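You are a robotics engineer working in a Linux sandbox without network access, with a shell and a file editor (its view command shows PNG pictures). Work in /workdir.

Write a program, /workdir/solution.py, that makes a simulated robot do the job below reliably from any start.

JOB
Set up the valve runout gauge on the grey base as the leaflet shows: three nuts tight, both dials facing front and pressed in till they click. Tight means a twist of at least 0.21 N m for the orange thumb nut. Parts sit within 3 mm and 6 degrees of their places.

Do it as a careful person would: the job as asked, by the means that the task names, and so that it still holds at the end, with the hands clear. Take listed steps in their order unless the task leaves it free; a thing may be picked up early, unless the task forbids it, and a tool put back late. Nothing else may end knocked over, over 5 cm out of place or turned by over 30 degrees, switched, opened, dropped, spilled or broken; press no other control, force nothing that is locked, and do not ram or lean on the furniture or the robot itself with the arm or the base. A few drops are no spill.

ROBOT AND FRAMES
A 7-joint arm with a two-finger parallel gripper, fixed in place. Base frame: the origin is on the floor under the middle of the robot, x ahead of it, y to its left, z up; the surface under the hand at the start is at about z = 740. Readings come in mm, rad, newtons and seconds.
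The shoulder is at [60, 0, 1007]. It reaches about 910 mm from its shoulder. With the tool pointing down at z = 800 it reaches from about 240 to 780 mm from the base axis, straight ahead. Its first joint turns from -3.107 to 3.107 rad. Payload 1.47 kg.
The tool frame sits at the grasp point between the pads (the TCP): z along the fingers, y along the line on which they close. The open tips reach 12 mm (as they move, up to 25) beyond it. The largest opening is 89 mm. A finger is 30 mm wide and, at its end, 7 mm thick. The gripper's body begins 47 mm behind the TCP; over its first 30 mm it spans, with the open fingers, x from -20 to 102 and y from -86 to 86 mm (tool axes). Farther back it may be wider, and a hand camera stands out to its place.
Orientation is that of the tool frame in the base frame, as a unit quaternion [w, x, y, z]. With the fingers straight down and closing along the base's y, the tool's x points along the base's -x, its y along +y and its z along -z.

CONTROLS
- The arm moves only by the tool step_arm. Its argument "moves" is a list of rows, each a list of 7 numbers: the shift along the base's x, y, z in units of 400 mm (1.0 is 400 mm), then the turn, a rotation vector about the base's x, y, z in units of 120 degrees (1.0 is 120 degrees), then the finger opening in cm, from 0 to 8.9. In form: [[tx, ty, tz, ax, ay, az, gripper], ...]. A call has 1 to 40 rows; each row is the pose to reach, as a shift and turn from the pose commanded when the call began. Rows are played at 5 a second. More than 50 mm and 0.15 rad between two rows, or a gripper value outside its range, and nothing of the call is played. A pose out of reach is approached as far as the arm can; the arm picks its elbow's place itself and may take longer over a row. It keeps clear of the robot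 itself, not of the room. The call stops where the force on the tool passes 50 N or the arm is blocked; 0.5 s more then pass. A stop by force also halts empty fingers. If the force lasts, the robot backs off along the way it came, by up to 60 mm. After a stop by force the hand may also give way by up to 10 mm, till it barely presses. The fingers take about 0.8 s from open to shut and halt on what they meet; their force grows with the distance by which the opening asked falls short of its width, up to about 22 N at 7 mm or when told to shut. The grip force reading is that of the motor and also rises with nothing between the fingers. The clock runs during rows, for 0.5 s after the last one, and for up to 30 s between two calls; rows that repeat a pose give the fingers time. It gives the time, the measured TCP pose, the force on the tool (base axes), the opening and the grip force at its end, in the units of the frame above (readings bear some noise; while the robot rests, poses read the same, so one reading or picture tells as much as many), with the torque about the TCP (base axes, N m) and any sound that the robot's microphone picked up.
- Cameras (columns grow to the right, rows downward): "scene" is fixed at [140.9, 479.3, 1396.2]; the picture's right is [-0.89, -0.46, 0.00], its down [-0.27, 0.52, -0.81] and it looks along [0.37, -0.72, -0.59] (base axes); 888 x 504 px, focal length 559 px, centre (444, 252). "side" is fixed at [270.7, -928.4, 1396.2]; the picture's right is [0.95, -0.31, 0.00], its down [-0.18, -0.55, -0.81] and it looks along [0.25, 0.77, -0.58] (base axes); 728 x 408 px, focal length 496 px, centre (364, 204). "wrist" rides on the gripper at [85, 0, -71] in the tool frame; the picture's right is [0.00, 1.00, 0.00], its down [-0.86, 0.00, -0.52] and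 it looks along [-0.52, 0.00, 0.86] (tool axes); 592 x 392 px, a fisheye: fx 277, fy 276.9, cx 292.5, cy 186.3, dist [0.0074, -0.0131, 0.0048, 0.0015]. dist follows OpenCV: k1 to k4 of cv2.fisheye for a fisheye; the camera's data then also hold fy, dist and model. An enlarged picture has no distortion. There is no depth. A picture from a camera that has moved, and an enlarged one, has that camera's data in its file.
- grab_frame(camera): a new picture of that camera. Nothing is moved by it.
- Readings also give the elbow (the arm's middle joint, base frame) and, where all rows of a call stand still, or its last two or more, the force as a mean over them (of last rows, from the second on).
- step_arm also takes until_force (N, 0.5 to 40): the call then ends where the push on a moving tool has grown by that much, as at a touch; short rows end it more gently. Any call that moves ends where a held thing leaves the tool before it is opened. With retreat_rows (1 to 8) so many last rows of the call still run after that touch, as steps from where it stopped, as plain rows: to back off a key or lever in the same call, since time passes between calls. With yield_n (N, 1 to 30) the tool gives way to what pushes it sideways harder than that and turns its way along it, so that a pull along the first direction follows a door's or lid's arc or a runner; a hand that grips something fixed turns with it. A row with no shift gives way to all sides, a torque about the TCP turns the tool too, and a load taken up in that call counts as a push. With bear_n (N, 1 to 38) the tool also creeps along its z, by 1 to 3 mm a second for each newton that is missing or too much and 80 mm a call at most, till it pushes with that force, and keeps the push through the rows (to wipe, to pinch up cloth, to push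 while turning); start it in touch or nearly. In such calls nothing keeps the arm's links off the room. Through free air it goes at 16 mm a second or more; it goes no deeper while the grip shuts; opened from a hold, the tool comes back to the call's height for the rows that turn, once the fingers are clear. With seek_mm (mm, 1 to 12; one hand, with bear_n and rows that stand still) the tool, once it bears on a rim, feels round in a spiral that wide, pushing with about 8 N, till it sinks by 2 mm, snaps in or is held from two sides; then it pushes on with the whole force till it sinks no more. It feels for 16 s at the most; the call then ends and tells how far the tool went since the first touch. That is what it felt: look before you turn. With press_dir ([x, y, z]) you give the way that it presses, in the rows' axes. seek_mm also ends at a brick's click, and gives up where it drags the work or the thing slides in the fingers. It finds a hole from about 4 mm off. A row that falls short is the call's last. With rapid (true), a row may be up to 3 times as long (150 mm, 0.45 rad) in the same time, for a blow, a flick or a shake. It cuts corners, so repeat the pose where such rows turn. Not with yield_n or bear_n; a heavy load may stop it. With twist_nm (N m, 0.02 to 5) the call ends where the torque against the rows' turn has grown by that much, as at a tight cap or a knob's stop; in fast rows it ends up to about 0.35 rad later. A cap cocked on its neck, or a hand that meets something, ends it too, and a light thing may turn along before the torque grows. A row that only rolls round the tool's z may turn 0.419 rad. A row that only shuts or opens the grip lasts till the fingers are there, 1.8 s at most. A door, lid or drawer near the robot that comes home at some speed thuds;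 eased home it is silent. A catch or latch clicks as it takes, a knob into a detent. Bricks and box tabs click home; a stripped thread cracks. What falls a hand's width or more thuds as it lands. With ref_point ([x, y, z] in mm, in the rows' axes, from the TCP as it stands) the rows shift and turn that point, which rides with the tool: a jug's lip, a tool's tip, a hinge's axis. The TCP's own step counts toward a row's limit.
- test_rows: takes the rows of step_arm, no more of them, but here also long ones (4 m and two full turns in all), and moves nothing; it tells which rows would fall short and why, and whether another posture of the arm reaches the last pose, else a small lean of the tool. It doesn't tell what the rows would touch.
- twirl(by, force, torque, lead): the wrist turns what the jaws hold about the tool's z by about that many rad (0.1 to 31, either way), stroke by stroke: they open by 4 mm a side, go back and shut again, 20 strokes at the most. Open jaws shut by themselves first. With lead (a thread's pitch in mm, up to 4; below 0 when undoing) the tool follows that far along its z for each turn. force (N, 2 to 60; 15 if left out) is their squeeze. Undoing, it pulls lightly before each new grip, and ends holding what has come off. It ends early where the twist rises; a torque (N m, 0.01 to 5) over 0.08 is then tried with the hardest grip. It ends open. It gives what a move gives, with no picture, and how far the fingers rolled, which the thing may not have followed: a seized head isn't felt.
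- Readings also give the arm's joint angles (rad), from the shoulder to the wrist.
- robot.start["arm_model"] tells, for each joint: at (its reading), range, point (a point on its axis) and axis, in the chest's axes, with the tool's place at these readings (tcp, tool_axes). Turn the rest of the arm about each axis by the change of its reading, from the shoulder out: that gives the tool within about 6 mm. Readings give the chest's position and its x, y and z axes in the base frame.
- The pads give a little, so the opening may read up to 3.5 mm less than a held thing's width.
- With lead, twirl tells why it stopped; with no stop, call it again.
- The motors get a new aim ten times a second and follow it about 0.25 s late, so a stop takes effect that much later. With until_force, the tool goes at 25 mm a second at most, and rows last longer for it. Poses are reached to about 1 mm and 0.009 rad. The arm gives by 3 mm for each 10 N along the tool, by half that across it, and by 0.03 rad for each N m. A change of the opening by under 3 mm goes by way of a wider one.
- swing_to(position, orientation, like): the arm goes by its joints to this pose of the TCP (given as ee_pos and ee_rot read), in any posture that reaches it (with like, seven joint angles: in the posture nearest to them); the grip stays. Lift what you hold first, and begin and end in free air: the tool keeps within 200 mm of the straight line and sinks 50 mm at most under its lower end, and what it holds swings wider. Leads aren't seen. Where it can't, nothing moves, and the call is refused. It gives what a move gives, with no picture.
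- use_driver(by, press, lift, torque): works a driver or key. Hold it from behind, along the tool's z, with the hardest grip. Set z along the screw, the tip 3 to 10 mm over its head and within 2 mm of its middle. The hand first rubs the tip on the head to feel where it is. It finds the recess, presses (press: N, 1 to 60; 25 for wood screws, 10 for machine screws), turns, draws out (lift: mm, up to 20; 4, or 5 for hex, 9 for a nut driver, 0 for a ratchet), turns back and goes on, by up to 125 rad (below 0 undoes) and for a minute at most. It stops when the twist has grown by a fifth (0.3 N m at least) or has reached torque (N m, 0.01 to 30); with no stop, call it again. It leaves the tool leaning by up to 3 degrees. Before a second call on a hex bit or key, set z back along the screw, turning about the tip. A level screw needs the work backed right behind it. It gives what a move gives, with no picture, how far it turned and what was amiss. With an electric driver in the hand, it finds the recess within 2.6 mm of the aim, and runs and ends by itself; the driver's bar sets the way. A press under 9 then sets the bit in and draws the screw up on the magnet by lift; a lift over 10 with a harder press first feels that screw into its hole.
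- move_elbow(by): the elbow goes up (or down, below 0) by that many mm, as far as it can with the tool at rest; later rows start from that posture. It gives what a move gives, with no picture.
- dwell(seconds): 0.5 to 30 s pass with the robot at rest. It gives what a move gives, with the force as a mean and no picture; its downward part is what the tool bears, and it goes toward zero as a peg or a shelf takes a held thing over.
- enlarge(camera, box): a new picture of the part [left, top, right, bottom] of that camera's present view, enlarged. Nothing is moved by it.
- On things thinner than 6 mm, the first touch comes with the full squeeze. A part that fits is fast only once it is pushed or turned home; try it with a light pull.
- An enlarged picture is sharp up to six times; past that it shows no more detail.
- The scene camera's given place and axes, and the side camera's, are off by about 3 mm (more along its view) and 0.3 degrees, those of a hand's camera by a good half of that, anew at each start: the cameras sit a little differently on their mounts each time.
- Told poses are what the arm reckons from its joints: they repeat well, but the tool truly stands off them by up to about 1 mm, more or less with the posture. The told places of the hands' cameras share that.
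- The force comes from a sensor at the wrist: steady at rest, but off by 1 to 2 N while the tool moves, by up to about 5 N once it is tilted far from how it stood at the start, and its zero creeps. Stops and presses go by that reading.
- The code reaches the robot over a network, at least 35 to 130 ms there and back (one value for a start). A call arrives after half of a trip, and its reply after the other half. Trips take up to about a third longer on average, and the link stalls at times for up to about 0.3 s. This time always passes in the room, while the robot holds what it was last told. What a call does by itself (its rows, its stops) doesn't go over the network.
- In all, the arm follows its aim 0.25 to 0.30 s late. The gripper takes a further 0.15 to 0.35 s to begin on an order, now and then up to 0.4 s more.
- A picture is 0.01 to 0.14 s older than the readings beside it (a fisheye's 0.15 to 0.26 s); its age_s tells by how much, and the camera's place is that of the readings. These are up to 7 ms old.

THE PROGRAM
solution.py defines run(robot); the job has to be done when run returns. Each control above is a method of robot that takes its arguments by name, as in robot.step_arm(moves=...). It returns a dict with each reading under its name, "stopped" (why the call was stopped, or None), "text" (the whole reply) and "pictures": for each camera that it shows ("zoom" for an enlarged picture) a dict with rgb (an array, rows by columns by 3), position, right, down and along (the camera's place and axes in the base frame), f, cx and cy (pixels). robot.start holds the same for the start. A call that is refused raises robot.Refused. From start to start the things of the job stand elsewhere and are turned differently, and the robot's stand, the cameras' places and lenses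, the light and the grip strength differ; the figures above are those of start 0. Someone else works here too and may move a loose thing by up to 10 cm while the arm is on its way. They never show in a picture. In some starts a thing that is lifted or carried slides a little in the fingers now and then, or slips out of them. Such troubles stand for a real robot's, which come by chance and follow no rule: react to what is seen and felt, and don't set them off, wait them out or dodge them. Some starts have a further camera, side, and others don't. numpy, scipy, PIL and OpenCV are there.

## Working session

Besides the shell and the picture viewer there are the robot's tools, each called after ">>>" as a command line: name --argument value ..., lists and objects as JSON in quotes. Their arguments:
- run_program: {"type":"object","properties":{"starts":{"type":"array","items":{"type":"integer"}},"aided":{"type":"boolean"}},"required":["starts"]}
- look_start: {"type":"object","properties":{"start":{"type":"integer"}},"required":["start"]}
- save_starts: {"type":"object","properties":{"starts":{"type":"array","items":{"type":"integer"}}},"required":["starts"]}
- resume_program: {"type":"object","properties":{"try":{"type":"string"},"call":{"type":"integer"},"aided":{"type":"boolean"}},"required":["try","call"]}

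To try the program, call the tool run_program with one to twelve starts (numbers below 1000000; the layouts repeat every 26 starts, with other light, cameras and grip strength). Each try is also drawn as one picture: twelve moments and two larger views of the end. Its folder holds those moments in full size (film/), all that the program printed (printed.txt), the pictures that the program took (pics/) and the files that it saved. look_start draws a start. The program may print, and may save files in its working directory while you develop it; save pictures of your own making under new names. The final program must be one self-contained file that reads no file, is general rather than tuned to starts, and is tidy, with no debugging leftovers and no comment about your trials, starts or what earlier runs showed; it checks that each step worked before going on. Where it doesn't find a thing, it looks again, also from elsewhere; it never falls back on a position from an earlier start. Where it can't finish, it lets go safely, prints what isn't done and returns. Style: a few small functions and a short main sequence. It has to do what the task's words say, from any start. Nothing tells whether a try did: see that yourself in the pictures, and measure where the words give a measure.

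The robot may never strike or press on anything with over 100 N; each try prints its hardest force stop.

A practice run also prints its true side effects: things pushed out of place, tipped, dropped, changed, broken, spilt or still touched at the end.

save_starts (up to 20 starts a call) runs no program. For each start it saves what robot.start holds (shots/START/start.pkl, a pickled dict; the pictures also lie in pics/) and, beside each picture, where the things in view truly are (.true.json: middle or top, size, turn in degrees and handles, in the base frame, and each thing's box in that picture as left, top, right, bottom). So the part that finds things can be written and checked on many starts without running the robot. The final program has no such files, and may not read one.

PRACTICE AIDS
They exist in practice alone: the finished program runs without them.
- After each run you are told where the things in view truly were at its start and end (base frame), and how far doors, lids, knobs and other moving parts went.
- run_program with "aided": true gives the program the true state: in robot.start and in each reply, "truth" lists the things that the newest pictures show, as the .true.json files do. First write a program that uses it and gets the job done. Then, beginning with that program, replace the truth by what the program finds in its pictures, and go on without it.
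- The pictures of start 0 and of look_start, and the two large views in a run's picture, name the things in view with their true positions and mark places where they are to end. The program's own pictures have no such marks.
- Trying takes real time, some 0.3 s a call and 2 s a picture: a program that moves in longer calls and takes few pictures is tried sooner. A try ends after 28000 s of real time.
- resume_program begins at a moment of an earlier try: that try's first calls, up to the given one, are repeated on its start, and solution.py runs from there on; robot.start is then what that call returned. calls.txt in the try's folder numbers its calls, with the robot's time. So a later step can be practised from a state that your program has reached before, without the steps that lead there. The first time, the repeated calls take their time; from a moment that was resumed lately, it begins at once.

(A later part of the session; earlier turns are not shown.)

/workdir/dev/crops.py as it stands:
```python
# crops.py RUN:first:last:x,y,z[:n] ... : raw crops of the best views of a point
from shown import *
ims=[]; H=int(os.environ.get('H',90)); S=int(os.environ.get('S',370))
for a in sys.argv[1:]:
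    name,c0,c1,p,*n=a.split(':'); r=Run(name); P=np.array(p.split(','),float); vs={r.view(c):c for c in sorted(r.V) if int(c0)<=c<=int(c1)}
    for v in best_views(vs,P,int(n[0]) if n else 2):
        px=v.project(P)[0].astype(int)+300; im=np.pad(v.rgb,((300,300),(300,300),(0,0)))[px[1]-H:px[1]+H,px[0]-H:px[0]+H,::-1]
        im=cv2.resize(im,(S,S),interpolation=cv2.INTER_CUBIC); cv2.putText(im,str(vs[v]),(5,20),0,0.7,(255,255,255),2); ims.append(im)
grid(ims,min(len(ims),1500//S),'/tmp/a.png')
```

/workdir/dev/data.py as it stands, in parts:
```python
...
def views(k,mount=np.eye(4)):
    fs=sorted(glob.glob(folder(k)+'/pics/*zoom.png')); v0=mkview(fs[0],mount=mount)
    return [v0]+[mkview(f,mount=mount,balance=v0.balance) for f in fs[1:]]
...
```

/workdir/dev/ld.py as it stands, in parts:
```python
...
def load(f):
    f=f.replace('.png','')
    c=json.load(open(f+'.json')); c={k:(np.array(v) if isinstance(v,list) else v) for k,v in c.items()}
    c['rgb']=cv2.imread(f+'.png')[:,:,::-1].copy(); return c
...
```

```bash
cd /workdir; grep -B3 -A2 "bear_n': 3" runs/022_start88/log.txt | cut -c1-200 | grep -v -- '^--' | awk '{print}' | head -90; cd dev; python3 - <<'E'
import pickle
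V=pickle.load(open('/workdir/runs/022_start88/views.pkl','rb'))
for c in sorted(V):
    if c in (362,403,447,451,455,945,949) or 930<c<956:
        print(c,[ (t) for t in V[c]['truth'] if 'nut' in str(t.get('name'))] if V[c]['truth'] else None)
E
```

```text
223    . step_arm 8 {'until_force': 3} t 475.20 [631.3, 100.5, 842.5] F [0.0, 0.8, 0.3] T [-0.09, -0.07, 0.02] gap 27.60 q [ 0.4  0.5 -0.3  1.8  0.2  0.9  2.1] stopped in row 8: FORCE
223 lowered [-0.07 0.95 -1.41 | 0.38 -0.22 0.04] [0.4 0.4 0.7]
224    . step_arm 25  t 480.90 [633.8, 104.5, 842.6] F [-3.5, 2.7, 1.1] T [0.03, 0.0, -0.25] gap 27.60 q [-0.1  0.5  0.3  1.7 -0.2  0.9 -0.8] 
225    . step_arm 27 {'bear_n': 3} t 487.00 [629.6, 98.8, 841.8] F [-8.0, 2.1, 3.0] T [0.05, 0.1, 0.06] gap 27.60 q [ 0.5  0.5 -0.3  1.8  0.2  0.9  2.4] 
226    . step_arm 11 {'until_force': 8} t 489.20 [629.7, 98.8, 841.8] F [-0.8, 1.3, -0.9] T [-0.01, -0.04, 0.01] gap 27.60 q [ 0.5  0.5 -0.3  1.8  0.2  0.9  2.4] stopped in row 8: FORCE
227    . step_arm 1  t 490.10 [629.6, 98.9, 841.8] F [-0.8, 0.6, -0.3] T [0.0, -0.05, 0.04] gap 27.60 q [ 0.5  0.5 -0.3  1.8  0.2  0.9  2.4] 
345    . step_arm 8 {'until_force': 3} t 883.50 [727.2, 70.4, 862.0] F [-0.7, 0.4, 0.3] T [-0.1, -0.02, 0.0] gap 27.60 q [ 0.2  0.8 -0.1  1.1  0.1  1.2  0.1] stopped in row 8: FORCE
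345 lowered [-0.63 0.32 -0.15 | 0.06 0.08 0.11] [-0.4  0.1  0.4]
346    . step_arm 9  t 886.00 [726.6, 71.0, 862.1] F [-0.3, 0.3, -0.1] T [-0.06, -0.05, 0.0] gap 27.60 q [ 0.   0.8  0.1  1.2 -0.1  1.2 -1. ] 
347    . step_arm 27 {'bear_n': 3} t 892.10 [725.6, 70.0, 859.4] F [2.6, 2.1, 2.8] T [-0.01, -0.03, 0.02] gap 27.60 q [ 0.4  0.9 -0.5  1.2  0.4  1.2  2.3] 
348    . step_arm 11 {'until_force': 8} t 894.10 [725.6, 70.0, 859.4] F [0.9, 1.3, 0.7] T [-0.06, -0.02, -0.03] gap 27.60 q [ 0.4  0.9 -0.5  1.2  0.4  1.2  2.3] stopped in row 7: FORCE
349    . step_arm 1  t 895.00 [725.6, 70.0, 859.4] F [4.9, 1.8, -0.5] T [-0.02, 0.0, -0.03] gap 27.60 q [ 0.4  0.8 -0.5  1.2  0.4  1.2  2.3] 
408    . step_arm 8 {'until_force': 3} t 1160.20 [728.0, 151.3, 877.8] F [-1.2, 0.5, 0.4] T [-0.1, -0.09, 0.0] gap 27.90 q [-0.   0.9  0.5  1.  -0.4  1.3  0.4] stopped in row 8: FORCE
408 lowered [-0.29 0.17 1.30 | -0.29 0.09 0.23] [-0.7  0.1  0.6]
409    . step_arm 11  t 1163.10 [725.8, 152.3, 878.4] F [-0.7, 0.7, -0.2] T [-0.13, -0.13, -0.01] gap 27.90 q [-0.1  1.   0.7  1.  -0.6  1.3 -1. ] 
410    . step_arm 27 {'bear_n': 3} t 1169.20 [726.3, 150.0, 867.2] F [-1.3, 1.8, 2.6] T [-0.03, -0.09, 0.0] gap 27.90 q [ 0.2  0.9  0.   1.1 -0.   1.2  2.3] 
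411    . step_arm 11 {'until_force': 8} t 1172.00 [725.6, 150.0, 873.5] F [-0.6, 3.0, -1.0] T [0.0, -0.09, 0.0] gap 27.90 q [ 0.2  0.9  0.   1.  -0.   1.2  2.3] 
411 MISHAP the thread didn't catch
457    . step_arm 8 {'until_force': 3} t 1268.30 [727.3, 151.0, 877.4] F [-1.4, 0.1, 0.3] T [-0.02, -0.08, 0.0] gap 27.20 q [ 0.   0.9  0.4  1.  -0.3  1.3  0.9] stopped in row 8: FORCE
457 lowered [-0.62 1.03 0.90 | -0.12 -0.09 0.34] [-0.7 -0.6  0.6]
458    . step_arm 15  t 1272.00 [725.8, 153.4, 878.0] F [-0.4, 0.2, 0.0] T [-0.05, -0.08, 0.0] gap 27.20 q [-0.1  1.   0.6  1.  -0.5  1.3 -1. ] 
459    . step_arm 27 {'bear_n': 3} t 1278.20 [725.6, 150.1, 867.1] F [-0.4, 2.3, 2.1] T [0.01, -0.17, 0.01] gap 27.20 q [ 0.2  0.9 -0.   1.   0.   1.2  2.3] 
460    . step_arm 11 {'until_force': 8} t 1281.00 [725.2, 150.3, 871.8] F [2.9, 3.3, -1.9] T [0.02, -0.19, 0.0] gap 27.20 q [ 0.2  0.9 -0.   1.   0.   1.2  2.3] 
460 MISHAP the thread didn't catch
504    . step_arm 8 {'until_force': 3} t 1375.50 [725.2, 151.3, 873.0] F [-0.1, 0.4, -0.1] T [-0.06, -0.12, 0.0] gap 27.20 q [-0.1  1.   0.8  0.9 -0.6  1.4 -2.2] 
504 lowered [0.75 -0.72 -3.06 | 0.04 -0.02 -0.25] [ 0.7 -0.3 -0.1]
505    . step_arm 1  t 1376.40 [725.2, 151.3, 873.1] F [-0.3, 0.3, -0.6] T [-0.06, -0.13, 0.0] gap 27.20 q [-0.1  1.   0.8  1.  -0.6  1.4 -2.2] 
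506    . step_arm 27 {'bear_n': 3} t 1382.70 [726.9, 150.4, 867.0] F [-2.7, 1.8, 2.4] T [-0.05, -0.03, 0.0] gap 27.20 q [ 0.2  0.9  0.1  1.1 -0.1  1.2  1.2] 
507    . step_arm 11 {'until_force': 8} t 1385.60 [726.7, 150.3, 873.3] F [-2.7, 3.1, -1.2] T [-0.02, -0.02, -0.01] gap 27.20 q [ 0.2  0.9  0.1  1.  -0.1  1.2  1.2] 
507 MISHAP the thread didn't catch
554    . step_arm 4 {'until_force': 3} t 1495.80 [728.5, 152.7, 878.0] F [-0.8, 0.5, 0.5] T [-0.11, -0.08, 0.0] gap 27.20 q [-0.   0.9  0.5  1.  -0.4  1.3 -0.1] stopped in row 4: FORCE
554 lowered [-0.10 0.01 1.50 | 0.13 -0.14 -0.21] [-0.3  0.   0.7]
555    . step_arm 8  t 1498.10 [726.4, 153.1, 878.4] F [-0.4, 0.4, 0.0] T [-0.07, -0.07, -0.01] gap 27.20 q [-0.1  1.   0.6  1.  -0.5  1.3 -1. ] 
556    . step_arm 27 {'bear_n': 3} t 1504.30 [726.0, 150.3, 867.0] F [-0.9, 1.0, 2.7] T [-0.06, -0.12, 0.02] gap 27.20 q [ 0.2  0.9 -0.   1.   0.   1.2  2.3] 
557    . step_arm 11 {'until_force': 8} t 1507.20 [726.0, 149.7, 873.4] F [-1.6, 2.6, -0.9] T [0.01, 0.0, 0.0] gap 27.20 q [ 0.2  0.9 -0.   1.   0.   1.3  2.3] 
557 MISHAP the thread didn't catch
603    . step_arm 8 {'until_force': 3} t 1608.70 [725.5, 149.2, 878.4] F [-0.5, 0.5, 0.3] T [-0.12, -0.09, 0.01] gap 27.20 q [ 0.2  0.9  0.2  1.  -0.2  1.3  2.4] stopped in row 8: FORCE
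603 lowered [-0.04 -0.40 1.21 | -0.10 -0.08 -0.21] [ 0.4 -0.3  0.6]
604    . step_arm 27  t 1614.70 [727.5, 150.8, 878.7] F [-0.6, 0.6, -0.6] T [-0.1, -0.11, -0.01] gap 27.20 q [-0.1  1.   0.7  1.  -0.5  1.3 -0.9] 
605    . step_arm 27 {'bear_n': 3} t 1620.80 [726.3, 150.9, 867.5] F [-3.0, 1.7, 4.4] T [-0.08, -0.09, 0.03] gap 27.20 q [ 0.2  0.9  0.   1.  -0.   1.3  2.4] 
606    . step_arm 11 {'until_force': 8} t 1623.70 [726.3, 150.8, 874.3] F [-0.9, 1.1, -0.4] T [-0.12, -0.11, 0.0] gap 27.20 q [ 0.2  0.9  0.   0.9 -0.   1.3  2.4] 
606 MISHAP the thread didn't catch
652    . step_arm 8 {'until_force': 3} t 1718.20 [726.6, 149.5, 878.4] F [-0.6, 0.3, 0.2] T [-0.05, -0.11, 0.0] gap 27.60 q [ 0.2  0.9 -0.   1.  -0.   1.3  1.8] stopped in row 8: FORCE
652 lowered [-0.17 0.20 0.93 | 0.15 0.30 -0.12] [ 0.  -0.5  0.7]
653    . step_arm 22  t 1723.30 [726.5, 150.7, 877.6] F [-0.6, 0.5, -1.0] T [-0.1, -0.09, 0.0] gap 27.60 q [-0.   0.9  0.4  1.  -0.3  1.3 -0.9] 
654    . step_arm 27 {'bear_n': 3} t 1729.40 [727.1, 151.4, 867.3] F [-5.7, -0.2, 2.4] T [-0.09, -0.08, 0.02] gap 27.60 q [ 0.3  0.9 -0.2  1.   0.1  1.3  2.4] 
655    . step_arm 11 {'until_force': 8} t 1732.20 [726.9, 151.1, 873.0] F [-3.2, 1.7, -1.1] T [-0.06, -0.03, 0.0] gap 27.60 q [ 0.3  0.9 -0.2  1.   0.1  1.3  2.4] 
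655 MISHAP the thread didn't catch
699    . step_arm 8 {'until_force': 3} t 1823.00 [728.6, 148.8, 878.4] F [-0.8, 0.6, 0.0] T [-0.1, -0.1, 0.0] gap 27.60 q [ 0.1  0.9  0.1  1.  -0.1  1.3  1.3] stopped in row 8: FORCE
699 lowered [0.51 0.24 1.45 | 0.06 -0.29 0.39] [-0.4  0.   0.9]
700    . step_arm 18  t 1827.30 [727.7, 152.7, 878.5] F [-0.7, 0.7, -0.4] T [-0.14, -0.08, 0.0] gap 27.60 q [-0.   0.9  0.5  1.  -0.4  1.3 -0.9] 
701    . step_arm 27 {'bear_n': 3} t 1833.30 [725.7, 149.6, 867.6] F [-3.8, 1.6, 3.1] T [-0.1, -0.01, 0.01] gap 27.60 q [ 0.3  0.9 -0.1  1.1  0.1  1.2  2.3] 
702    . step_arm 11 {'until_force': 8} t 1836.20 [725.8, 149.7, 872.7] F [-2.6, 3.1, -2.2] T [-0.13, -0.07, 0.0] gap 27.60 q [ 0.3  0.9 -0.1  1.   0.1  1.2  2.3] 
702 MISHAP the thread didn't catch
747    . step_arm 4 {'until_force': 3} t 1959.20 [727.2, 152.5, 878.0] F [-1.0, 0.5, 0.1] T [-0.12, -0.1, 0.0] gap 27.60 q [-0.   0.9  0.5  1.1 -0.4  1.2 -0.7] stopped in row 4: FORCE
747 lowered [0.04 0.00 2.04 | -0.17 -0.24 0.03] [-0.5 -0.1  0.6]
748    . step_arm 3  t 1960.50 [726.4, 152.5, 877.9] F [-0.6, 0.4, -0.2] T [-0.11, -0.1, 0.0] gap 27.60 q [-0.1  0.9  0.5  1.  -0.4  1.3 -1. ] 
749    . step_arm 27 {'bear_n': 3} t 1966.60 [727.5, 149.0, 878.0] F [-0.4, 0.4, 3.3] T [-0.11, -0.09, 0.01] gap 27.60 q [ 0.3  0.9 -0.1  0.9  0.1  1.3  2.3] 
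750    . step_arm 11 {'until_force': 8} t 1969.50 [727.1, 148.9, 884.2] F [-0.8, 0.7, -0.8] T [-0.13, -0.13, 0.01] gap 27.60 q [ 0.3  0.9 -0.1  0.9  0.1  1.3  2.3] 
750 MISHAP the thread didn't catch
794    . step_arm 8 {'until_force': 3} t 2063.90 [725.7, 150.7, 871.3] F [-0.6, 0.9, -0.7] T [-0.16, -0.1, 0.0] gap 27.20 q [-0.1  1.   0.6  1.  -0.5  1.3 -1.2] 
794 lowered [0.00 -0.83 -3.94 | -0.09 0.36 0.05] [-0.1  0.  -0.3]
795    . step_arm 1  t 2064.80 [725.8, 150.7, 871.6] F [-0.4, 0.8, -0.4] T [-0.14, -0.08, 0.0] gap 27.20 q [-0.1  1.   0.6  1.  -0.5  1.3 -1.2] 
796    . step_arm 27 {'bear_n': 3} t 2070.90 [726.4, 151.5, 867.1] F [-2.3, 2.6, 2.4] T [-0.07, -0.06, 0.02] gap 27.20 q [ 0.3  0.9 -0.   1.   0.   1.3  2.1] 
797    . step_arm 11 {'until_force': 8} t 2073.70 [725.9, 151.3, 872.8] F [0.1, 4.0, -1.3] T [-0.09, -0.12, 0.0] gap 27.20 q [ 0.3  0.9 -0.   1.   0.   1.3  2.1] 
797 MISHAP the thread didn't catch
943    . step_arm 8 {'until_force': 3} t 2378.90 [727.2, 151.7, 874.3] F [-0.2, 1.1, 0.0] T [-0.13, -0.07, 0.01] gap 27.90 q [ 0.3  0.9 -0.1  1.1  0.1  1.2  2.8] stopped in row 8: FORCE
943 lowered [1.27 0.04 -1.19 | 0.22 -0.16 0.15] [0.  0.1 0.5]
944    . step_arm 30  t 2385.70 [726.5, 152.7, 874.5] F [-2.4, 3.7, 0.2] T [-0.13, -0.02, -0.32] gap 27.60 q [-0.   0.9  0.5  1.  -0.4  1.3 -0.8] 
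945    . step_arm 27 {'bear_n': 3} t 2391.80 [725.1, 149.7, 873.5] F [-12.2, 2.7, 3.2] T [-0.06, 0.24, 0.06] gap 27.60 q [ 0.3  0.9 -0.1  1.   0.1  1.3  2.4] 
946    . step_arm 11 {'until_force': 8} t 2394.10 [725.1, 149.7, 873.5] F [-0.8, 2.1, -0.3] T [-0.14, -0.08, 0.01] gap 27.60 q [ 0.3  0.9 -0.1  1.   0.1  1.3  2.4] stopped in row 8: FORCE
947    . step_arm 1  t 2395.00 [725.1, 149.7, 873.5] F [-0.5, 1.4, -0.3] T [-0.13, -0.03, 0.03] gap 27.60 q [ 0.3  0.9 -0.1  1.   0.1  1.3  2.4] 
362 [{'name': 'orange thumb nut', 'centre': [726.0, 70.0, 830.0], 'size': [28.0, 28.0, 16.0], 'yaw': -92.0, 'tilt': 0, 'foot_top_z': [822.0, 838.0]}, {'name': 'orange thumb nut', 'centre': [632.0, 101.0, 812.0], 'size': [28.0, 28.0, 16.0], 'yaw': 68.0, 'tilt': 0, 'foot_top_z': [804.0, 820.0]}, {'name': 'orange thumb nut', 'centre': [771.0, -213.0, 748.0], 'size': [28.0, 28.0, 16.0], 'yaw': -8.0, 'tilt': 0, 'foot_top_z': [740.0, 756.0]}]
447 [{'name': 'orange thumb nut', 'centre': [726.0, 70.0, 830.0], 'size': [28.0, 28.0, 16.0], 'yaw': -92.0, 'tilt': 0, 'foot_top_z': [822.0, 838.0]}, {'name': 'orange thumb nut', 'centre': [632.0, 101.0, 812.0], 'size': [28.0, 28.0, 16.0], 'yaw': 68.0, 'tilt': 0, 'foot_top_z': [804.0, 820.0]}, {'name': 'orange thumb nut', 'centre': [728.0, 150.0, 870.0], 'size': [28.0, 28.0, 16.0], 'yaw': -176.0, 'tilt': 180, 'foot_top_z': [862.0, 878.0]}]
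451 [{'name': 'orange thumb nut', 'centre': [726.0, 70.0, 830.0], 'size': [28.0, 28.0, 16.0], 'yaw': -92.0, 'tilt': 0, 'foot_top_z': [822.0, 838.0]}, {'name': 'orange thumb nut', 'centre': [632.0, 101.0, 812.0], 'size': [28.0, 28.0, 16.0], 'yaw': 68.0, 'tilt': 0, 'foot_top_z': [804.0, 820.0]}, {'name': 'orange thumb nut', 'centre': [422.0, 270.0, 796.0], 'size': [28.0, 28.0, 16.0], 'yaw': -146.0, 'tilt': 180, 'foot_top_z': [788.0, 804.0]}]
455 [{'name': 'orange thumb nut', 'centre': [726.0, 70.0, 830.0], 'size': [28.0, 28.0, 16.0], 'yaw': -92.0, 'tilt': 0, 'foot_top_z': [822.0, 838.0]}, {'name': 'orange thumb nut', 'centre': [632.0, 101.0, 812.0], 'size': [28.0, 28.0, 16.0], 'yaw': 68.0, 'tilt': 0, 'foot_top_z': [804.0, 820.0]}, {'name': 'orange thumb nut', 'centre': [728.0, 151.0, 870.0], 'size': [28.0, 28.0, 16.0], 'yaw': -86.0, 'tilt': 179, 'foot_top_z': [862.0, 878.0]}]
932 [{'name': 'orange thumb nut', 'centre': [726.0, 70.0, 830.0], 'size': [28.0, 28.0, 16.0], 'yaw': -92.0, 'tilt': 0, 'foot_top_z': [822.0, 838.0]}, {'name': 'orange thumb nut', 'centre': [632.0, 101.0, 812.0], 'size': [28.0, 28.0, 16.0], 'yaw': 68.0, 'tilt': 0, 'foot_top_z': [804.0, 820.0]}, {'name': 'orange thumb nut', 'centre': [419.0, 248.0, 748.0], 'size': [28.0, 28.0, 16.0], 'yaw': 110.0, 'tilt': 0, 'foot_top_z': [740.0, 756.0]}]
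936 [{'name': 'orange thumb nut', 'centre': [726.0, 70.0, 830.0], 'size': [28.0, 28.0, 16.0], 'yaw': -92.0, 'tilt': 0, 'foot_top_z': [822.0, 838.0]}, {'name': 'orange thumb nut', 'centre': [632.0, 101.0, 812.0], 'size': [28.0, 28.0, 16.0], 'yaw': 68.0, 'tilt': 0, 'foot_top_z': [804.0, 820.0]}, {'name': 'orange thumb nut', 'centre': [419.0, 247.0, 796.0], 'size': [28.0, 28.0, 16.0], 'yaw': 109.0, 'tilt': 0, 'foot_top_z': [788.0, 804.0]}]
941 [{'name': 'orange thumb nut', 'centre': [726.0, 70.0, 830.0], 'size': [28.0, 28.0, 16.0], 'yaw': -92.0, 'tilt': 0, 'foot_top_z': [822.0, 838.0]}, {'name': 'orange thumb nut', 'centre': [632.0, 101.0, 812.0], 'size': [28.0, 28.0, 16.0], 'yaw': 68.0, 'tilt': 0, 'foot_top_z': [804.0, 820.0]}, {'name': 'orange thumb nut', 'centre': [725.0, 150.0, 870.0], 'size': [28.0, 28.0, 16.0], 'yaw': 140.0, 'tilt': 0, 'foot_top_z': [862.0, 878.0]}]
```

```bash
cd /workdir/dev; H=60 S=370 python3 crops.py 022_start88:447:447:422,270,756:1 022_start88:932:932:419,248,756:1 022_start88:451:451:422,270,800:1 022_start88:936:936:419,247,800:1 022_start88:1200:1223:668,-175,756:4
```

```text
(no output)
```

View /tmp/a.png

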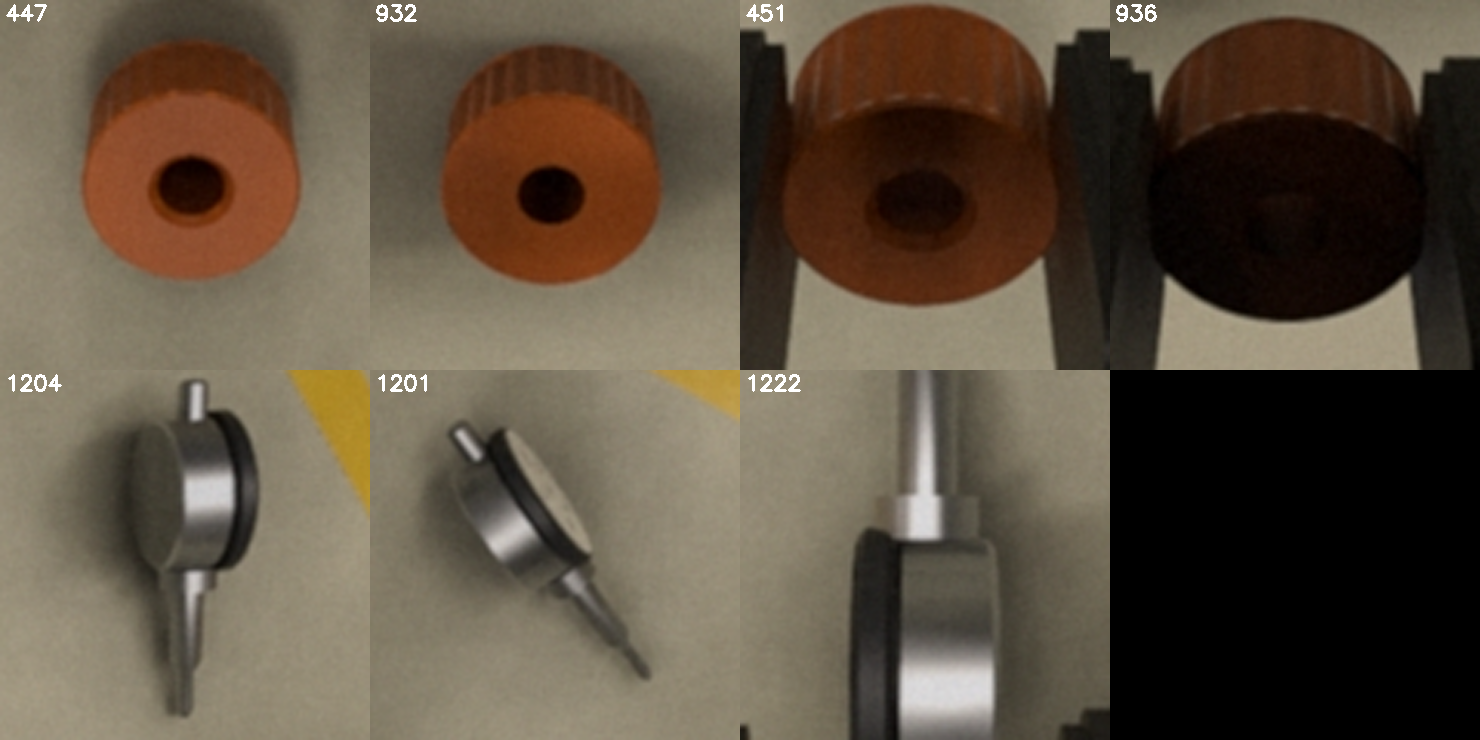

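```bash
cd /workdir; awk '$1>=1217 && $1<=1226 || $1>=1250 && $1<=1256' runs/022_start88/log.txt | grep -v ' look$' | grep -v found | cut -c1-300; grep 'plan dial' runs/022_start88/log.txt | tail -14 | cut -c1-200; cd dev; python3 - <<'E'
import pickle
V=pickle.load(open('/workdir/runs/022_start88/views.pkl','rb'))
for c in (1222,1253):
    print(c,[ (t) for t in V[c]['truth'] if 'dial' in str(t.get('name'))] if V[c]['truth'] else None, V[c]['draw'])
E
S=500 python3 shown.py 022_start88 1222 1253 1286
```

```text
1217    . step_arm 9  t 3213.40 [477.2, 360.6, 1004.7] F [-0.2, 0.6, 0.2] T [-0.09, -0.02, 0.05] gap 88.30 q [ 0.3  0.2  0.3  1.7  0.5  1.2 -1.8] 
1218    . step_arm 4 {'until_force': 12} t 3214.90 [477.5, 360.7, 1004.8] F [0.0, 0.5, 0.6] T [-0.1, -0.03, 0.05] gap 88.30 q [ 0.3  0.2  0.3  1.7  0.5  1.2 -1.7] 
1219 clutter 1284
1219 plan dial 15.53 steps 2 tested 57 w 17 27.00 polar [  -4.   15. -170.] [-44.  39. -48.] grip [ 0. 20.  6.]
1220    . step_arm 19  t 3222.50 [666.0, -171.1, 923.2] F [-0.6, 1.2, 0.2] T [-0.18, -0.1, 0.05] gap 27.20 q [-0.3  1.   0.1  0.7 -0.1  1.8 -2.9] 
1221    . step_arm 5 {'until_force': 12} t 3227.20 [684.4, -174.2, 839.5] F [-0.6, 1.0, 0.0] T [-0.15, -0.09, 0.05] gap 27.20 q [-0.3  1.1  0.1  0.6 -0.1  1.6 -2.9] 
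1222 confirm dial 0.91 [-0.36 -0.85 -0.17 | 0.11 -0.13 -0.42]
1223    . step_arm 12 {'until_force': 6} t 3228.60 [689.2, -176.9, 833.5] F [-1.2, 0.9, -0.1] T [-0.13, -0.17, 0.05] gap 27.20 q [-0.3  1.2  0.   0.4 -0.1  1.7 -2.9] out of reach, approached as far as the arm can: row 1 (row 1: the arm is stretched; short by 9.0 mm and 0.0 rad)
1223 gripped 27.20 17 [-1.2  0.9 -0.1] [5.39 2.73 52.37 | 0.24 0.08 0.44]
1224    . step_arm 3  t 3230.60 [688.8, -176.4, 832.4] F [-0.8, 0.9, 0.3] T [-0.15, -0.13, 0.03] gap 27.20 q [-0.3  1.2  0.   0.5 -0.1  1.7 -2.9] 
1225    . step_arm 8  t 3231.50 [689.3, -175.7, 840.0] F [-0.5, 1.0, 0.5] T [-0.16, -0.1, 0.04] gap 27.20 q [-0.2  1.3  0.   0.4 -0.1  1.8 -2.9] out of reach, approached as far as the arm can: row 1 (row 1: the arm is stretched; short by 9.0 mm and 0.0 rad)
1225 MISHAP the grip failed
1225 === state 37 dial real 4711 MB 659
1226    . step_arm 4  t 3233.20 [637.1, -163.4, 1005.5] F [-1.1, 0.8, 0.1] T [-0.12, -0.17, 0.04] gap 27.20 q [-0.2  0.8 -0.   0.7 -0.   1.9 -3. ] 
1250 clutter 1259
1250 plan dial 17.16 steps 2 tested 57 w 17 27.00 polar [-4. 15. 10.] [-44.  39. 132.] grip [-0. 20.  6.]
1251    . step_arm 22  t 3286.70 [666.8, -170.5, 922.7] F [-0.9, 1.1, 0.6] T [-0.17, -0.17, 0.05] gap 26.80 q [-0.   1.  -0.6  0.7  0.4  1.8  0. ] 
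1252    . step_arm 5 {'until_force': 12} t 3291.40 [683.4, -174.8, 839.3] F [-0.6, 1.1, 0.2] T [-0.16, -0.1, 0.05] gap 26.80 q [-0.1  1.2 -0.6  0.7  0.4  1.6  0.1] 
1253 confirm dial 0.80 [-0.05 -0.57 0.11 | 0.26 0.22 -1.40]
1254    . step_arm 13 {'until_force': 6} t 3293.00 [688.2, -177.3, 833.4] F [-0.6, 1.0, 0.2] T [-0.15, -0.11, 0.04] gap 26.80 q [-0.2  1.3 -0.5  0.4  0.4  1.8  0.1] out of reach, approached as far as the arm can: row 1 (row 1: the arm is stretched; short by 11.0 mm and 0.017 rad)
1254 gripped 26.80 17 [-0.6  1.   0.2] [4.07 2.32 52.19 | -0.07 -0.05 0.80]
1255    . step_arm 3  t 3294.30 [688.2, -176.9, 833.6] F [-0.8, 1.0, 0.2] T [-0.15, -0.13, 0.04] gap 26.80 q [-0.2  1.3 -0.5  0.4  0.4  1.8  0.1] 
1256    . step_arm 8  t 3295.20 [688.3, -176.9, 836.2] F [-0.7, 0.9, 0.2] T [-0.14, -0.11, 0.05] gap 26.80 q [-0.2  1.3 -0.5  0.3  0.4  1.8  0.1] out of reach, approached as far as the arm can: row 1 (row 1: the arm is stretched; short by 13.0 mm and 0.0 rad)
1256 MISHAP the grip failed
1256 === state 38 dial real 4779 MB 659
1123 plan dial 16.37 steps 2 tested 125 w 17 27.00 polar [ 1. 12.  7.] [-57. -18.  74.] grip [-0. 28.  4.]
1188 plan dial 14.64 steps 2 tested 57 w 17 27.00 polar [-4. 15. 10.] [-44.  39. 132.] grip [-0. 20.  6.]
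1219 plan dial 15.53 steps 2 tested 57 w 17 27.00 polar [  -4.   15. -170.] [-44.  39. -48.] grip [ 0. 20.  6.]
1250 plan dial 17.16 steps 2 tested 57 w 17 27.00 polar [-4. 15. 10.] [-44.  39. 132.] grip [-0. 20.  6.]
1283 plan dial 18.09 steps 2 tested 57 w 17 27.00 polar [  -4.   15. -170.] [-44.  39. -48.] grip [ 0. 20.  6.]
1314 plan dial 19.70 steps 2 tested 57 w 17 27.00 polar [-4. 15. 10.] [-44.  39. 132.] grip [-0. 20.  6.]
1342 plan dial 22.19 steps 2 tested 144 w 17 27.00 polar [  -4.   15. -170.] [ -57.  -18. -106.] grip [ 0. 28.  4.]
1378 plan dial 22.16 steps 2 tested 57 w 17 27.00 polar [-4. 15. 10.] [-44.  39. 132.] grip [-0. 20.  6.]
1412 plan dial 23.07 steps 2 tested 62 w 17 27.00 polar [  -4.   15. -170.] [-44.  39. -48.] grip [ 0. 20.  6.]
1448 plan dial 24.64 steps 2 tested 57 w 17 27.00 polar [-4. 15. 10.] [-44.  39. 132.] grip [-0. 20.  6.]
1482 plan dial 25.60 steps 2 tested 59 w 17 27.00 polar [  -4.   15. -170.] [-44.  39. -48.] grip [ 0. 20.  6.]
1518 plan dial 27.16 steps 2 tested 57 w 17 27.00 polar [-4. 15. 10.] [-44.  39. 132.] grip [-0. 20.  6.]
1552 plan dial 28.45 steps 2 tested 84 w 17 27.00 polar [  -4.   15. -170.] [ -57.  -19. -108.] grip [ 0. 17.  4.]
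1586 plan dial 29.67 steps 2 tested 57 w 17 27.00 polar [-4. 15. 10.] [-44.  39. 132.] grip [-0. 20.  6.]
1222 [{'name': 'green dial arm', 'centre': [711.0, 152.0, 829.0], 'size': [22.0, 90.0, 14.0], 'yaw': -92.0, 'tilt': 0, 'foot_top_z': [822.0, 836.0]}, {'name': 'green dial arm', 'centre': [711.0, 70.0, 815.0], 'size': [22.0, 90.0, 14.0], 'yaw': -90.0, 'tilt': 0, 'foot_top_z': [808.0, 822.0]}, {'name': 'dial indicator', 'centre': [678.0, 70.0, 831.0], 'size': [42.0, 18.0, 90.0], 'yaw': -90.0, 'tilt': 0, 'foot_top_z': [786.0, 876.0]}, {'name': 'dial indicator', 'centre': [668.0, -175.0, 756.0], 'size': [42.0, 18.0, 90.0], 'yaw': -48.0, 'tilt': 75, 'foot_top_z': [723.0, 788.0]}, {'name': 'dial holder', 'centre': [498.0, -125.0, 763.0], 'size': [120.0, 48.0, 46.0], 'yaw': -90.0, 'tilt': 0, 'foot_top_z': [740.0, 786.0]}] [('confirm', 'dial', array([[ 4.34214171e-01, -2.03802086e-01,  8.77452428e-01,
         6.82877818e+02],
       [ 8.93350455e-01,  2.22517990e-01, -3.90398141e-01,
        -1.81830605e+02],
       [-1.15684995e-01,  9.53388931e-01,  2.78687151e-01,
         7.60650802e+02],
       [ 0.00000000e+00,  0.00000000e+00,  0.00000000e+00,
         1.00000000e+00]]))]
1253 [{'name': 'green dial arm', 'centre': [711.0, 152.0, 829.0], 'size': [22.0, 90.0, 14.0], 'yaw': -92.0, 'tilt': 0, 'foot_top_z': [822.0, 836.0]}, {'name': 'green dial arm', 'centre': [711.0, 70.0, 815.0], 'size': [22.0, 90.0, 14.0], 'yaw': -90.0, 'tilt': 0, 'foot_top_z': [808.0, 822.0]}, {'name': 'dial indicator', 'centre': [678.0, 70.0, 831.0], 'size': [42.0, 18.0, 90.0], 'yaw': -90.0, 'tilt': 0, 'foot_top_z': [786.0, 876.0]}, {'name': 'dial indicator', 'centre': [668.0, -175.0, 756.0], 'size': [42.0, 18.0, 90.0], 'yaw': -48.0, 'tilt': 75, 'foot_top_z': [723.0, 788.0]}, {'name': 'dial holder',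 'centre': [498.0, -125.0, 763.0], 'size': [120.0, 48.0, 46.0], 'yaw': -90.0, 'tilt': 0, 'foot_top_z': [740.0, 786.0]}] [('confirm', 'dial', array([[ 4.48300207e-01, -1.96253890e-01,  8.72073010e-01,
         6.83070949e+02],
       [ 8.86650590e-01,  2.21482820e-01, -4.05950849e-01,
        -1.81711699e+02],
       [-1.13479756e-01,  9.55211899e-01,  2.73299421e-01,
         7.60732836e+02],
       [ 0.00000000e+00,  0.00000000e+00,  0.00000000e+00,
         1.00000000e+00]]))]
```

View /tmp/a.png

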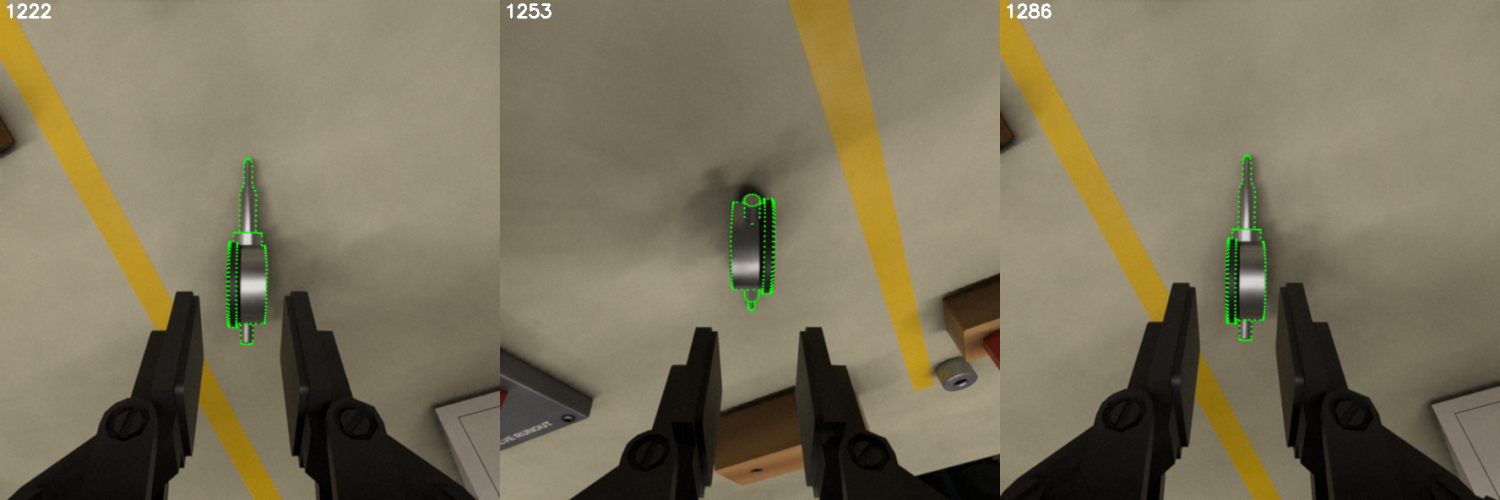

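```bash
cd /workdir/dev; H=110 S=370 python3 crops.py 022_start83:453:553:784,50,771:8; python3 - <<'E'
import pickle
V=pickle.load(open('/workdir/runs/022_start83/views.pkl','rb'))
c=sorted(V)[-1]
for c in sorted(V)[-16:]:
  print(c,[ (t) for t in V[c]['truth'] if 'dial ind' in str(t.get('name'))] if V[c]['truth'] else None)
E
```

```text
507 [{'name': 'dial indicator', 'centre': [784.0, 50.0, 771.0], 'size': [42.0, 18.0, 90.0], 'yaw': -116.0, 'tilt': 125, 'foot_top_z': [728.0, 814.0]}, {'name': 'dial indicator', 'centre': [679.0, -80.0, 831.0], 'size': [42.0, 18.0, 90.0], 'yaw': -90.0, 'tilt': 0, 'foot_top_z': [786.0, 876.0]}]
510 [{'name': 'dial indicator', 'centre': [784.0, 50.0, 771.0], 'size': [42.0, 18.0, 90.0], 'yaw': -116.0, 'tilt': 125, 'foot_top_z': [728.0, 814.0]}, {'name': 'dial indicator', 'centre': [679.0, -80.0, 831.0], 'size': [42.0, 18.0, 90.0], 'yaw': -90.0, 'tilt': 0, 'foot_top_z': [786.0, 876.0]}]
513 [{'name': 'dial indicator', 'centre': [784.0, 50.0, 771.0], 'size': [42.0, 18.0, 90.0], 'yaw': -116.0, 'tilt': 125, 'foot_top_z': [728.0, 814.0]}, {'name': 'dial indicator', 'centre': [679.0, -80.0, 831.0], 'size': [42.0, 18.0, 90.0], 'yaw': -90.0, 'tilt': 0, 'foot_top_z': [786.0, 876.0]}]
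516 [{'name': 'dial indicator', 'centre': [784.0, 50.0, 771.0], 'size': [42.0, 18.0, 90.0], 'yaw': -116.0, 'tilt': 125, 'foot_top_z': [728.0, 814.0]}, {'name': 'dial indicator', 'centre': [679.0, -80.0, 831.0], 'size': [42.0, 18.0, 90.0], 'yaw': -90.0, 'tilt': 0, 'foot_top_z': [786.0, 876.0]}]
519 [{'name': 'dial indicator', 'centre': [784.0, 50.0, 771.0], 'size': [42.0, 18.0, 90.0], 'yaw': -116.0, 'tilt': 125, 'foot_top_z': [728.0, 814.0]}, {'name': 'dial indicator', 'centre': [679.0, -80.0, 831.0], 'size': [42.0, 18.0, 90.0], 'yaw': -90.0, 'tilt': 0, 'foot_top_z': [786.0, 876.0]}]
522 [{'name': 'dial indicator', 'centre': [784.0, 50.0, 771.0], 'size': [42.0, 18.0, 90.0], 'yaw': -116.0, 'tilt': 125, 'foot_top_z': [728.0, 814.0]}, {'name': 'dial indicator', 'centre': [679.0, -80.0, 831.0], 'size': [42.0, 18.0, 90.0], 'yaw': -90.0, 'tilt': 0, 'foot_top_z': [786.0, 876.0]}]
525 [{'name': 'dial indicator', 'centre': [784.0, 50.0, 771.0], 'size': [42.0, 18.0, 90.0], 'yaw': -116.0, 'tilt': 125, 'foot_top_z': [728.0, 814.0]}, {'name': 'dial indicator', 'centre': [679.0, -80.0, 831.0], 'size': [42.0, 18.0, 90.0], 'yaw': -90.0, 'tilt': 0, 'foot_top_z': [786.0, 876.0]}]
528 [{'name': 'dial indicator', 'centre': [784.0, 50.0, 771.0], 'size': [42.0, 18.0, 90.0], 'yaw': -116.0, 'tilt': 125, 'foot_top_z': [728.0, 814.0]}, {'name': 'dial indicator', 'centre': [679.0, -80.0, 831.0], 'size': [42.0, 18.0, 90.0], 'yaw': -90.0, 'tilt': 0, 'foot_top_z': [786.0, 876.0]}]
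531 [{'name': 'dial indicator', 'centre': [784.0, 50.0, 771.0], 'size': [42.0, 18.0, 90.0], 'yaw': -116.0, 'tilt': 125, 'foot_top_z': [728.0, 814.0]}, {'name': 'dial indicator', 'centre': [679.0, -80.0, 831.0], 'size': [42.0, 18.0, 90.0], 'yaw': -90.0, 'tilt': 0, 'foot_top_z': [786.0, 876.0]}]
534 [{'name': 'dial indicator', 'centre': [784.0, 50.0, 771.0], 'size': [42.0, 18.0, 90.0], 'yaw': -116.0, 'tilt': 125, 'foot_top_z': [728.0, 814.0]}, {'name': 'dial indicator', 'centre': [679.0, -80.0, 831.0], 'size': [42.0, 18.0, 90.0], 'yaw': -90.0, 'tilt': 0, 'foot_top_z': [786.0, 876.0]}]
537 [{'name': 'dial indicator', 'centre': [784.0, 50.0, 771.0], 'size': [42.0, 18.0, 90.0], 'yaw': -116.0, 'tilt': 125, 'foot_top_z': [728.0, 814.0]}, {'name': 'dial indicator', 'centre': [679.0, -80.0, 831.0], 'size': [42.0, 18.0, 90.0], 'yaw': -90.0, 'tilt': 0, 'foot_top_z': [786.0, 876.0]}]
541 [{'name': 'dial indicator', 'centre': [784.0, 50.0, 771.0], 'size': [42.0, 18.0, 90.0], 'yaw': -116.0, 'tilt': 125, 'foot_top_z': [728.0, 814.0]}, {'name': 'dial indicator', 'centre': [679.0, -80.0, 831.0], 'size': [42.0, 18.0, 90.0], 'yaw': -90.0, 'tilt': 0, 'foot_top_z': [786.0, 876.0]}]
544 [{'name': 'dial indicator', 'centre': [784.0, 50.0, 771.0], 'size': [42.0, 18.0, 90.0], 'yaw': -116.0, 'tilt': 125, 'foot_top_z': [728.0, 814.0]}, {'name': 'dial indicator', 'centre': [679.0, -80.0, 831.0], 'size': [42.0, 18.0, 90.0], 'yaw': -90.0, 'tilt': 0, 'foot_top_z': [786.0, 876.0]}]
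547 [{'name': 'dial indicator', 'centre': [784.0, 50.0, 771.0], 'size': [42.0, 18.0, 90.0], 'yaw': -116.0, 'tilt': 125, 'foot_top_z': [728.0, 814.0]}, {'name': 'dial indicator', 'centre': [679.0, -80.0, 831.0], 'size': [42.0, 18.0, 90.0], 'yaw': -90.0, 'tilt': 0, 'foot_top_z': [786.0, 876.0]}]
550 [{'name': 'dial indicator', 'centre': [784.0, 50.0, 771.0], 'size': [42.0, 18.0, 90.0], 'yaw': -116.0, 'tilt': 125, 'foot_top_z': [728.0, 814.0]}, {'name': 'dial indicator', 'centre': [679.0, -80.0, 831.0], 'size': [42.0, 18.0, 90.0], 'yaw': -90.0, 'tilt': 0, 'foot_top_z': [786.0, 876.0]}]
553 [{'name': 'dial indicator', 'centre': [784.0, 50.0, 771.0], 'size': [42.0, 18.0, 90.0], 'yaw': -116.0, 'tilt': 125, 'foot_top_z': [728.0, 814.0]}, {'name': 'dial indicator', 'centre': [679.0, -80.0, 831.0], 'size': [42.0, 18.0, 90.0], 'yaw': -90.0, 'tilt': 0, 'foot_top_z': [786.0, 876.0]}]
```

View /tmp/a.png

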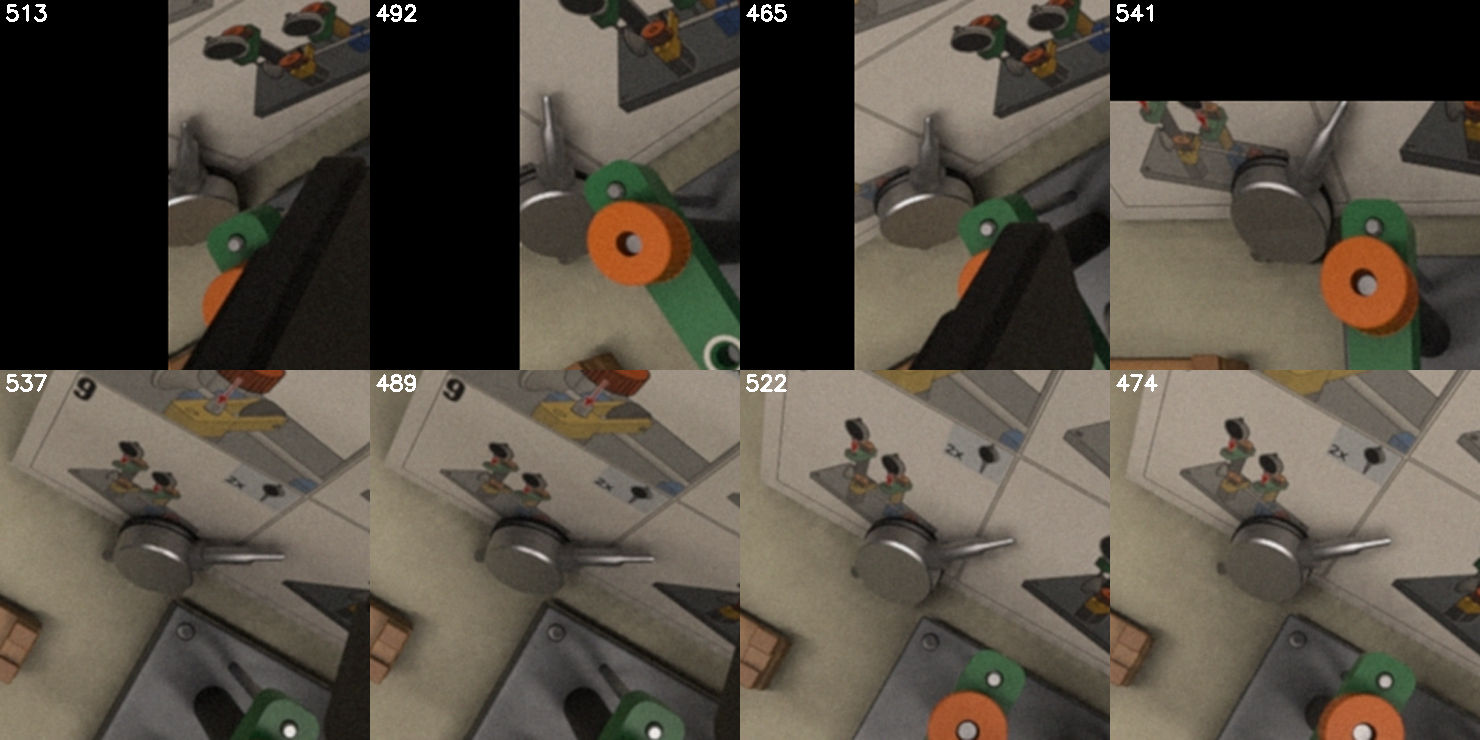

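```bash
cd /workdir; grep -c "didn't catch" runs/0{1,2}*/log.txt | grep -v ':0'; cd dev; python3 - <<'E'
import pickle,glob
for f in sorted(glob.glob('/workdir/runs/*/views.pkl')):
    V=pickle.load(open(f,'rb')); seen={}
    for c in sorted(V):
        for t in V[c].get('truth') or []:
            if any(k in t['name'] for k in ('nut','spacer','sleeve','tube','column')) and t.get('tilt',0)>60:
                seen.setdefault((t['name'],t['tilt']//30*30),[]).append((c,t['centre']))
    for k,v in seen.items(): print(f.split('/')[-2],k,len(v),v[0],v[-1])
print({t['name'] for c in V for t in V[c]['truth'] or []})
E
```

```text
runs/017_start9/log.txt:1
runs/022_start88/log.txt:9
018_start0 ('orange thumb nut', 90) 98 (349, [473.0, 2.0, 754.0]) (629, [467.0, 0.0, 754.0])
018_start10 ('tall black spacer', 90) 99 (40, [813.0, -147.0, 750.0]) (332, [813.0, -147.0, 750.0])
018_start11 ('short brass spacer', 90) 46 (600, [732.0, 34.0, 766.0]) (705, [479.0, 68.0, 797.0])
018_start11 ('short brass spacer', 150) 1 (708, [724.0, 68.0, 872.0]) (708, [724.0, 68.0, 872.0])
018_start11 ('short brass spacer', 180) 31 (714, [726.0, 70.0, 782.0]) (790, [726.0, 70.0, 782.0])
018_start12 ('tall black spacer', 90) 14 (223, [654.0, -504.0, 750.0]) (259, [421.0, 271.0, 798.0])
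018_start12 ('tall black spacer', 150) 46 (262, [724.0, 52.0, 894.0]) (381, [724.0, 52.0, 894.0])
018_start2 ('tall black spacer', 90) 14 (169, [628.0, 79.0, 750.0]) (205, [451.0, 219.0, 797.0])
018_start2 ('short brass spacer', 90) 16 (225, [771.0, -108.0, 750.0]) (256, [771.0, -108.0, 750.0])
018_start3 ('tall black spacer', 90) 24 (166, [709.0, -117.0, 766.0]) (214, [709.0, -117.0, 766.0])
021_start60 ('short brass spacer', 60) 14 (159, [746.0, -133.0, 758.0]) (258, [439.0, 238.0, 764.0])
021_start60 ('short brass spacer', 90) 25 (183, [439.0, 242.0, 763.0]) (269, [438.0, 239.0, 798.0])
021_start60 ('short brass spacer', 180) 31 (272, [724.0, -31.0, 871.0]) (405, [726.0, -30.0, 782.0])
022_start78 ('tall black spacer', 90) 30 (256, [781.0, -122.0, 750.0]) (360, [510.0, 1.0, 798.0])
022_start78 ('tall black spacer', 60) 1 (348, [510.0, 0.0, 762.0]) (348, [510.0, 0.0, 762.0])
022_start78 ('short brass spacer', 90) 20 (382, [692.0, -336.0, 750.0]) (449, [512.0, 5.0, 798.0])
022_start88 ('orange thumb nut', 180) 96 (372, [351.0, 204.0, 748.0]) (837, [421.0, 271.0, 796.0])
022_start88 ('orange thumb nut', 150) 13 (455, [728.0, 151.0, 870.0]) (744, [727.0, 151.0, 869.0])
022_start88 ('orange thumb nut', 90) 18 (846, [609.0, 134.0, 770.0]) (899, [610.0, 134.0, 818.0])
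{'tall black spacer', 'dial holder', 'dial indicator', 'valve rest', 'small ring gauge', 'green dial arm', 'green plug gauge', 'master valve', 'short brass spacer', 'red end stop', 'leaflet', 'black pivot thumb nut', 'spring retainer', 'yellow roller arm', 'red plug gauge', 'green stem seal', 'blue vee block', 'orange thumb nut'}
```

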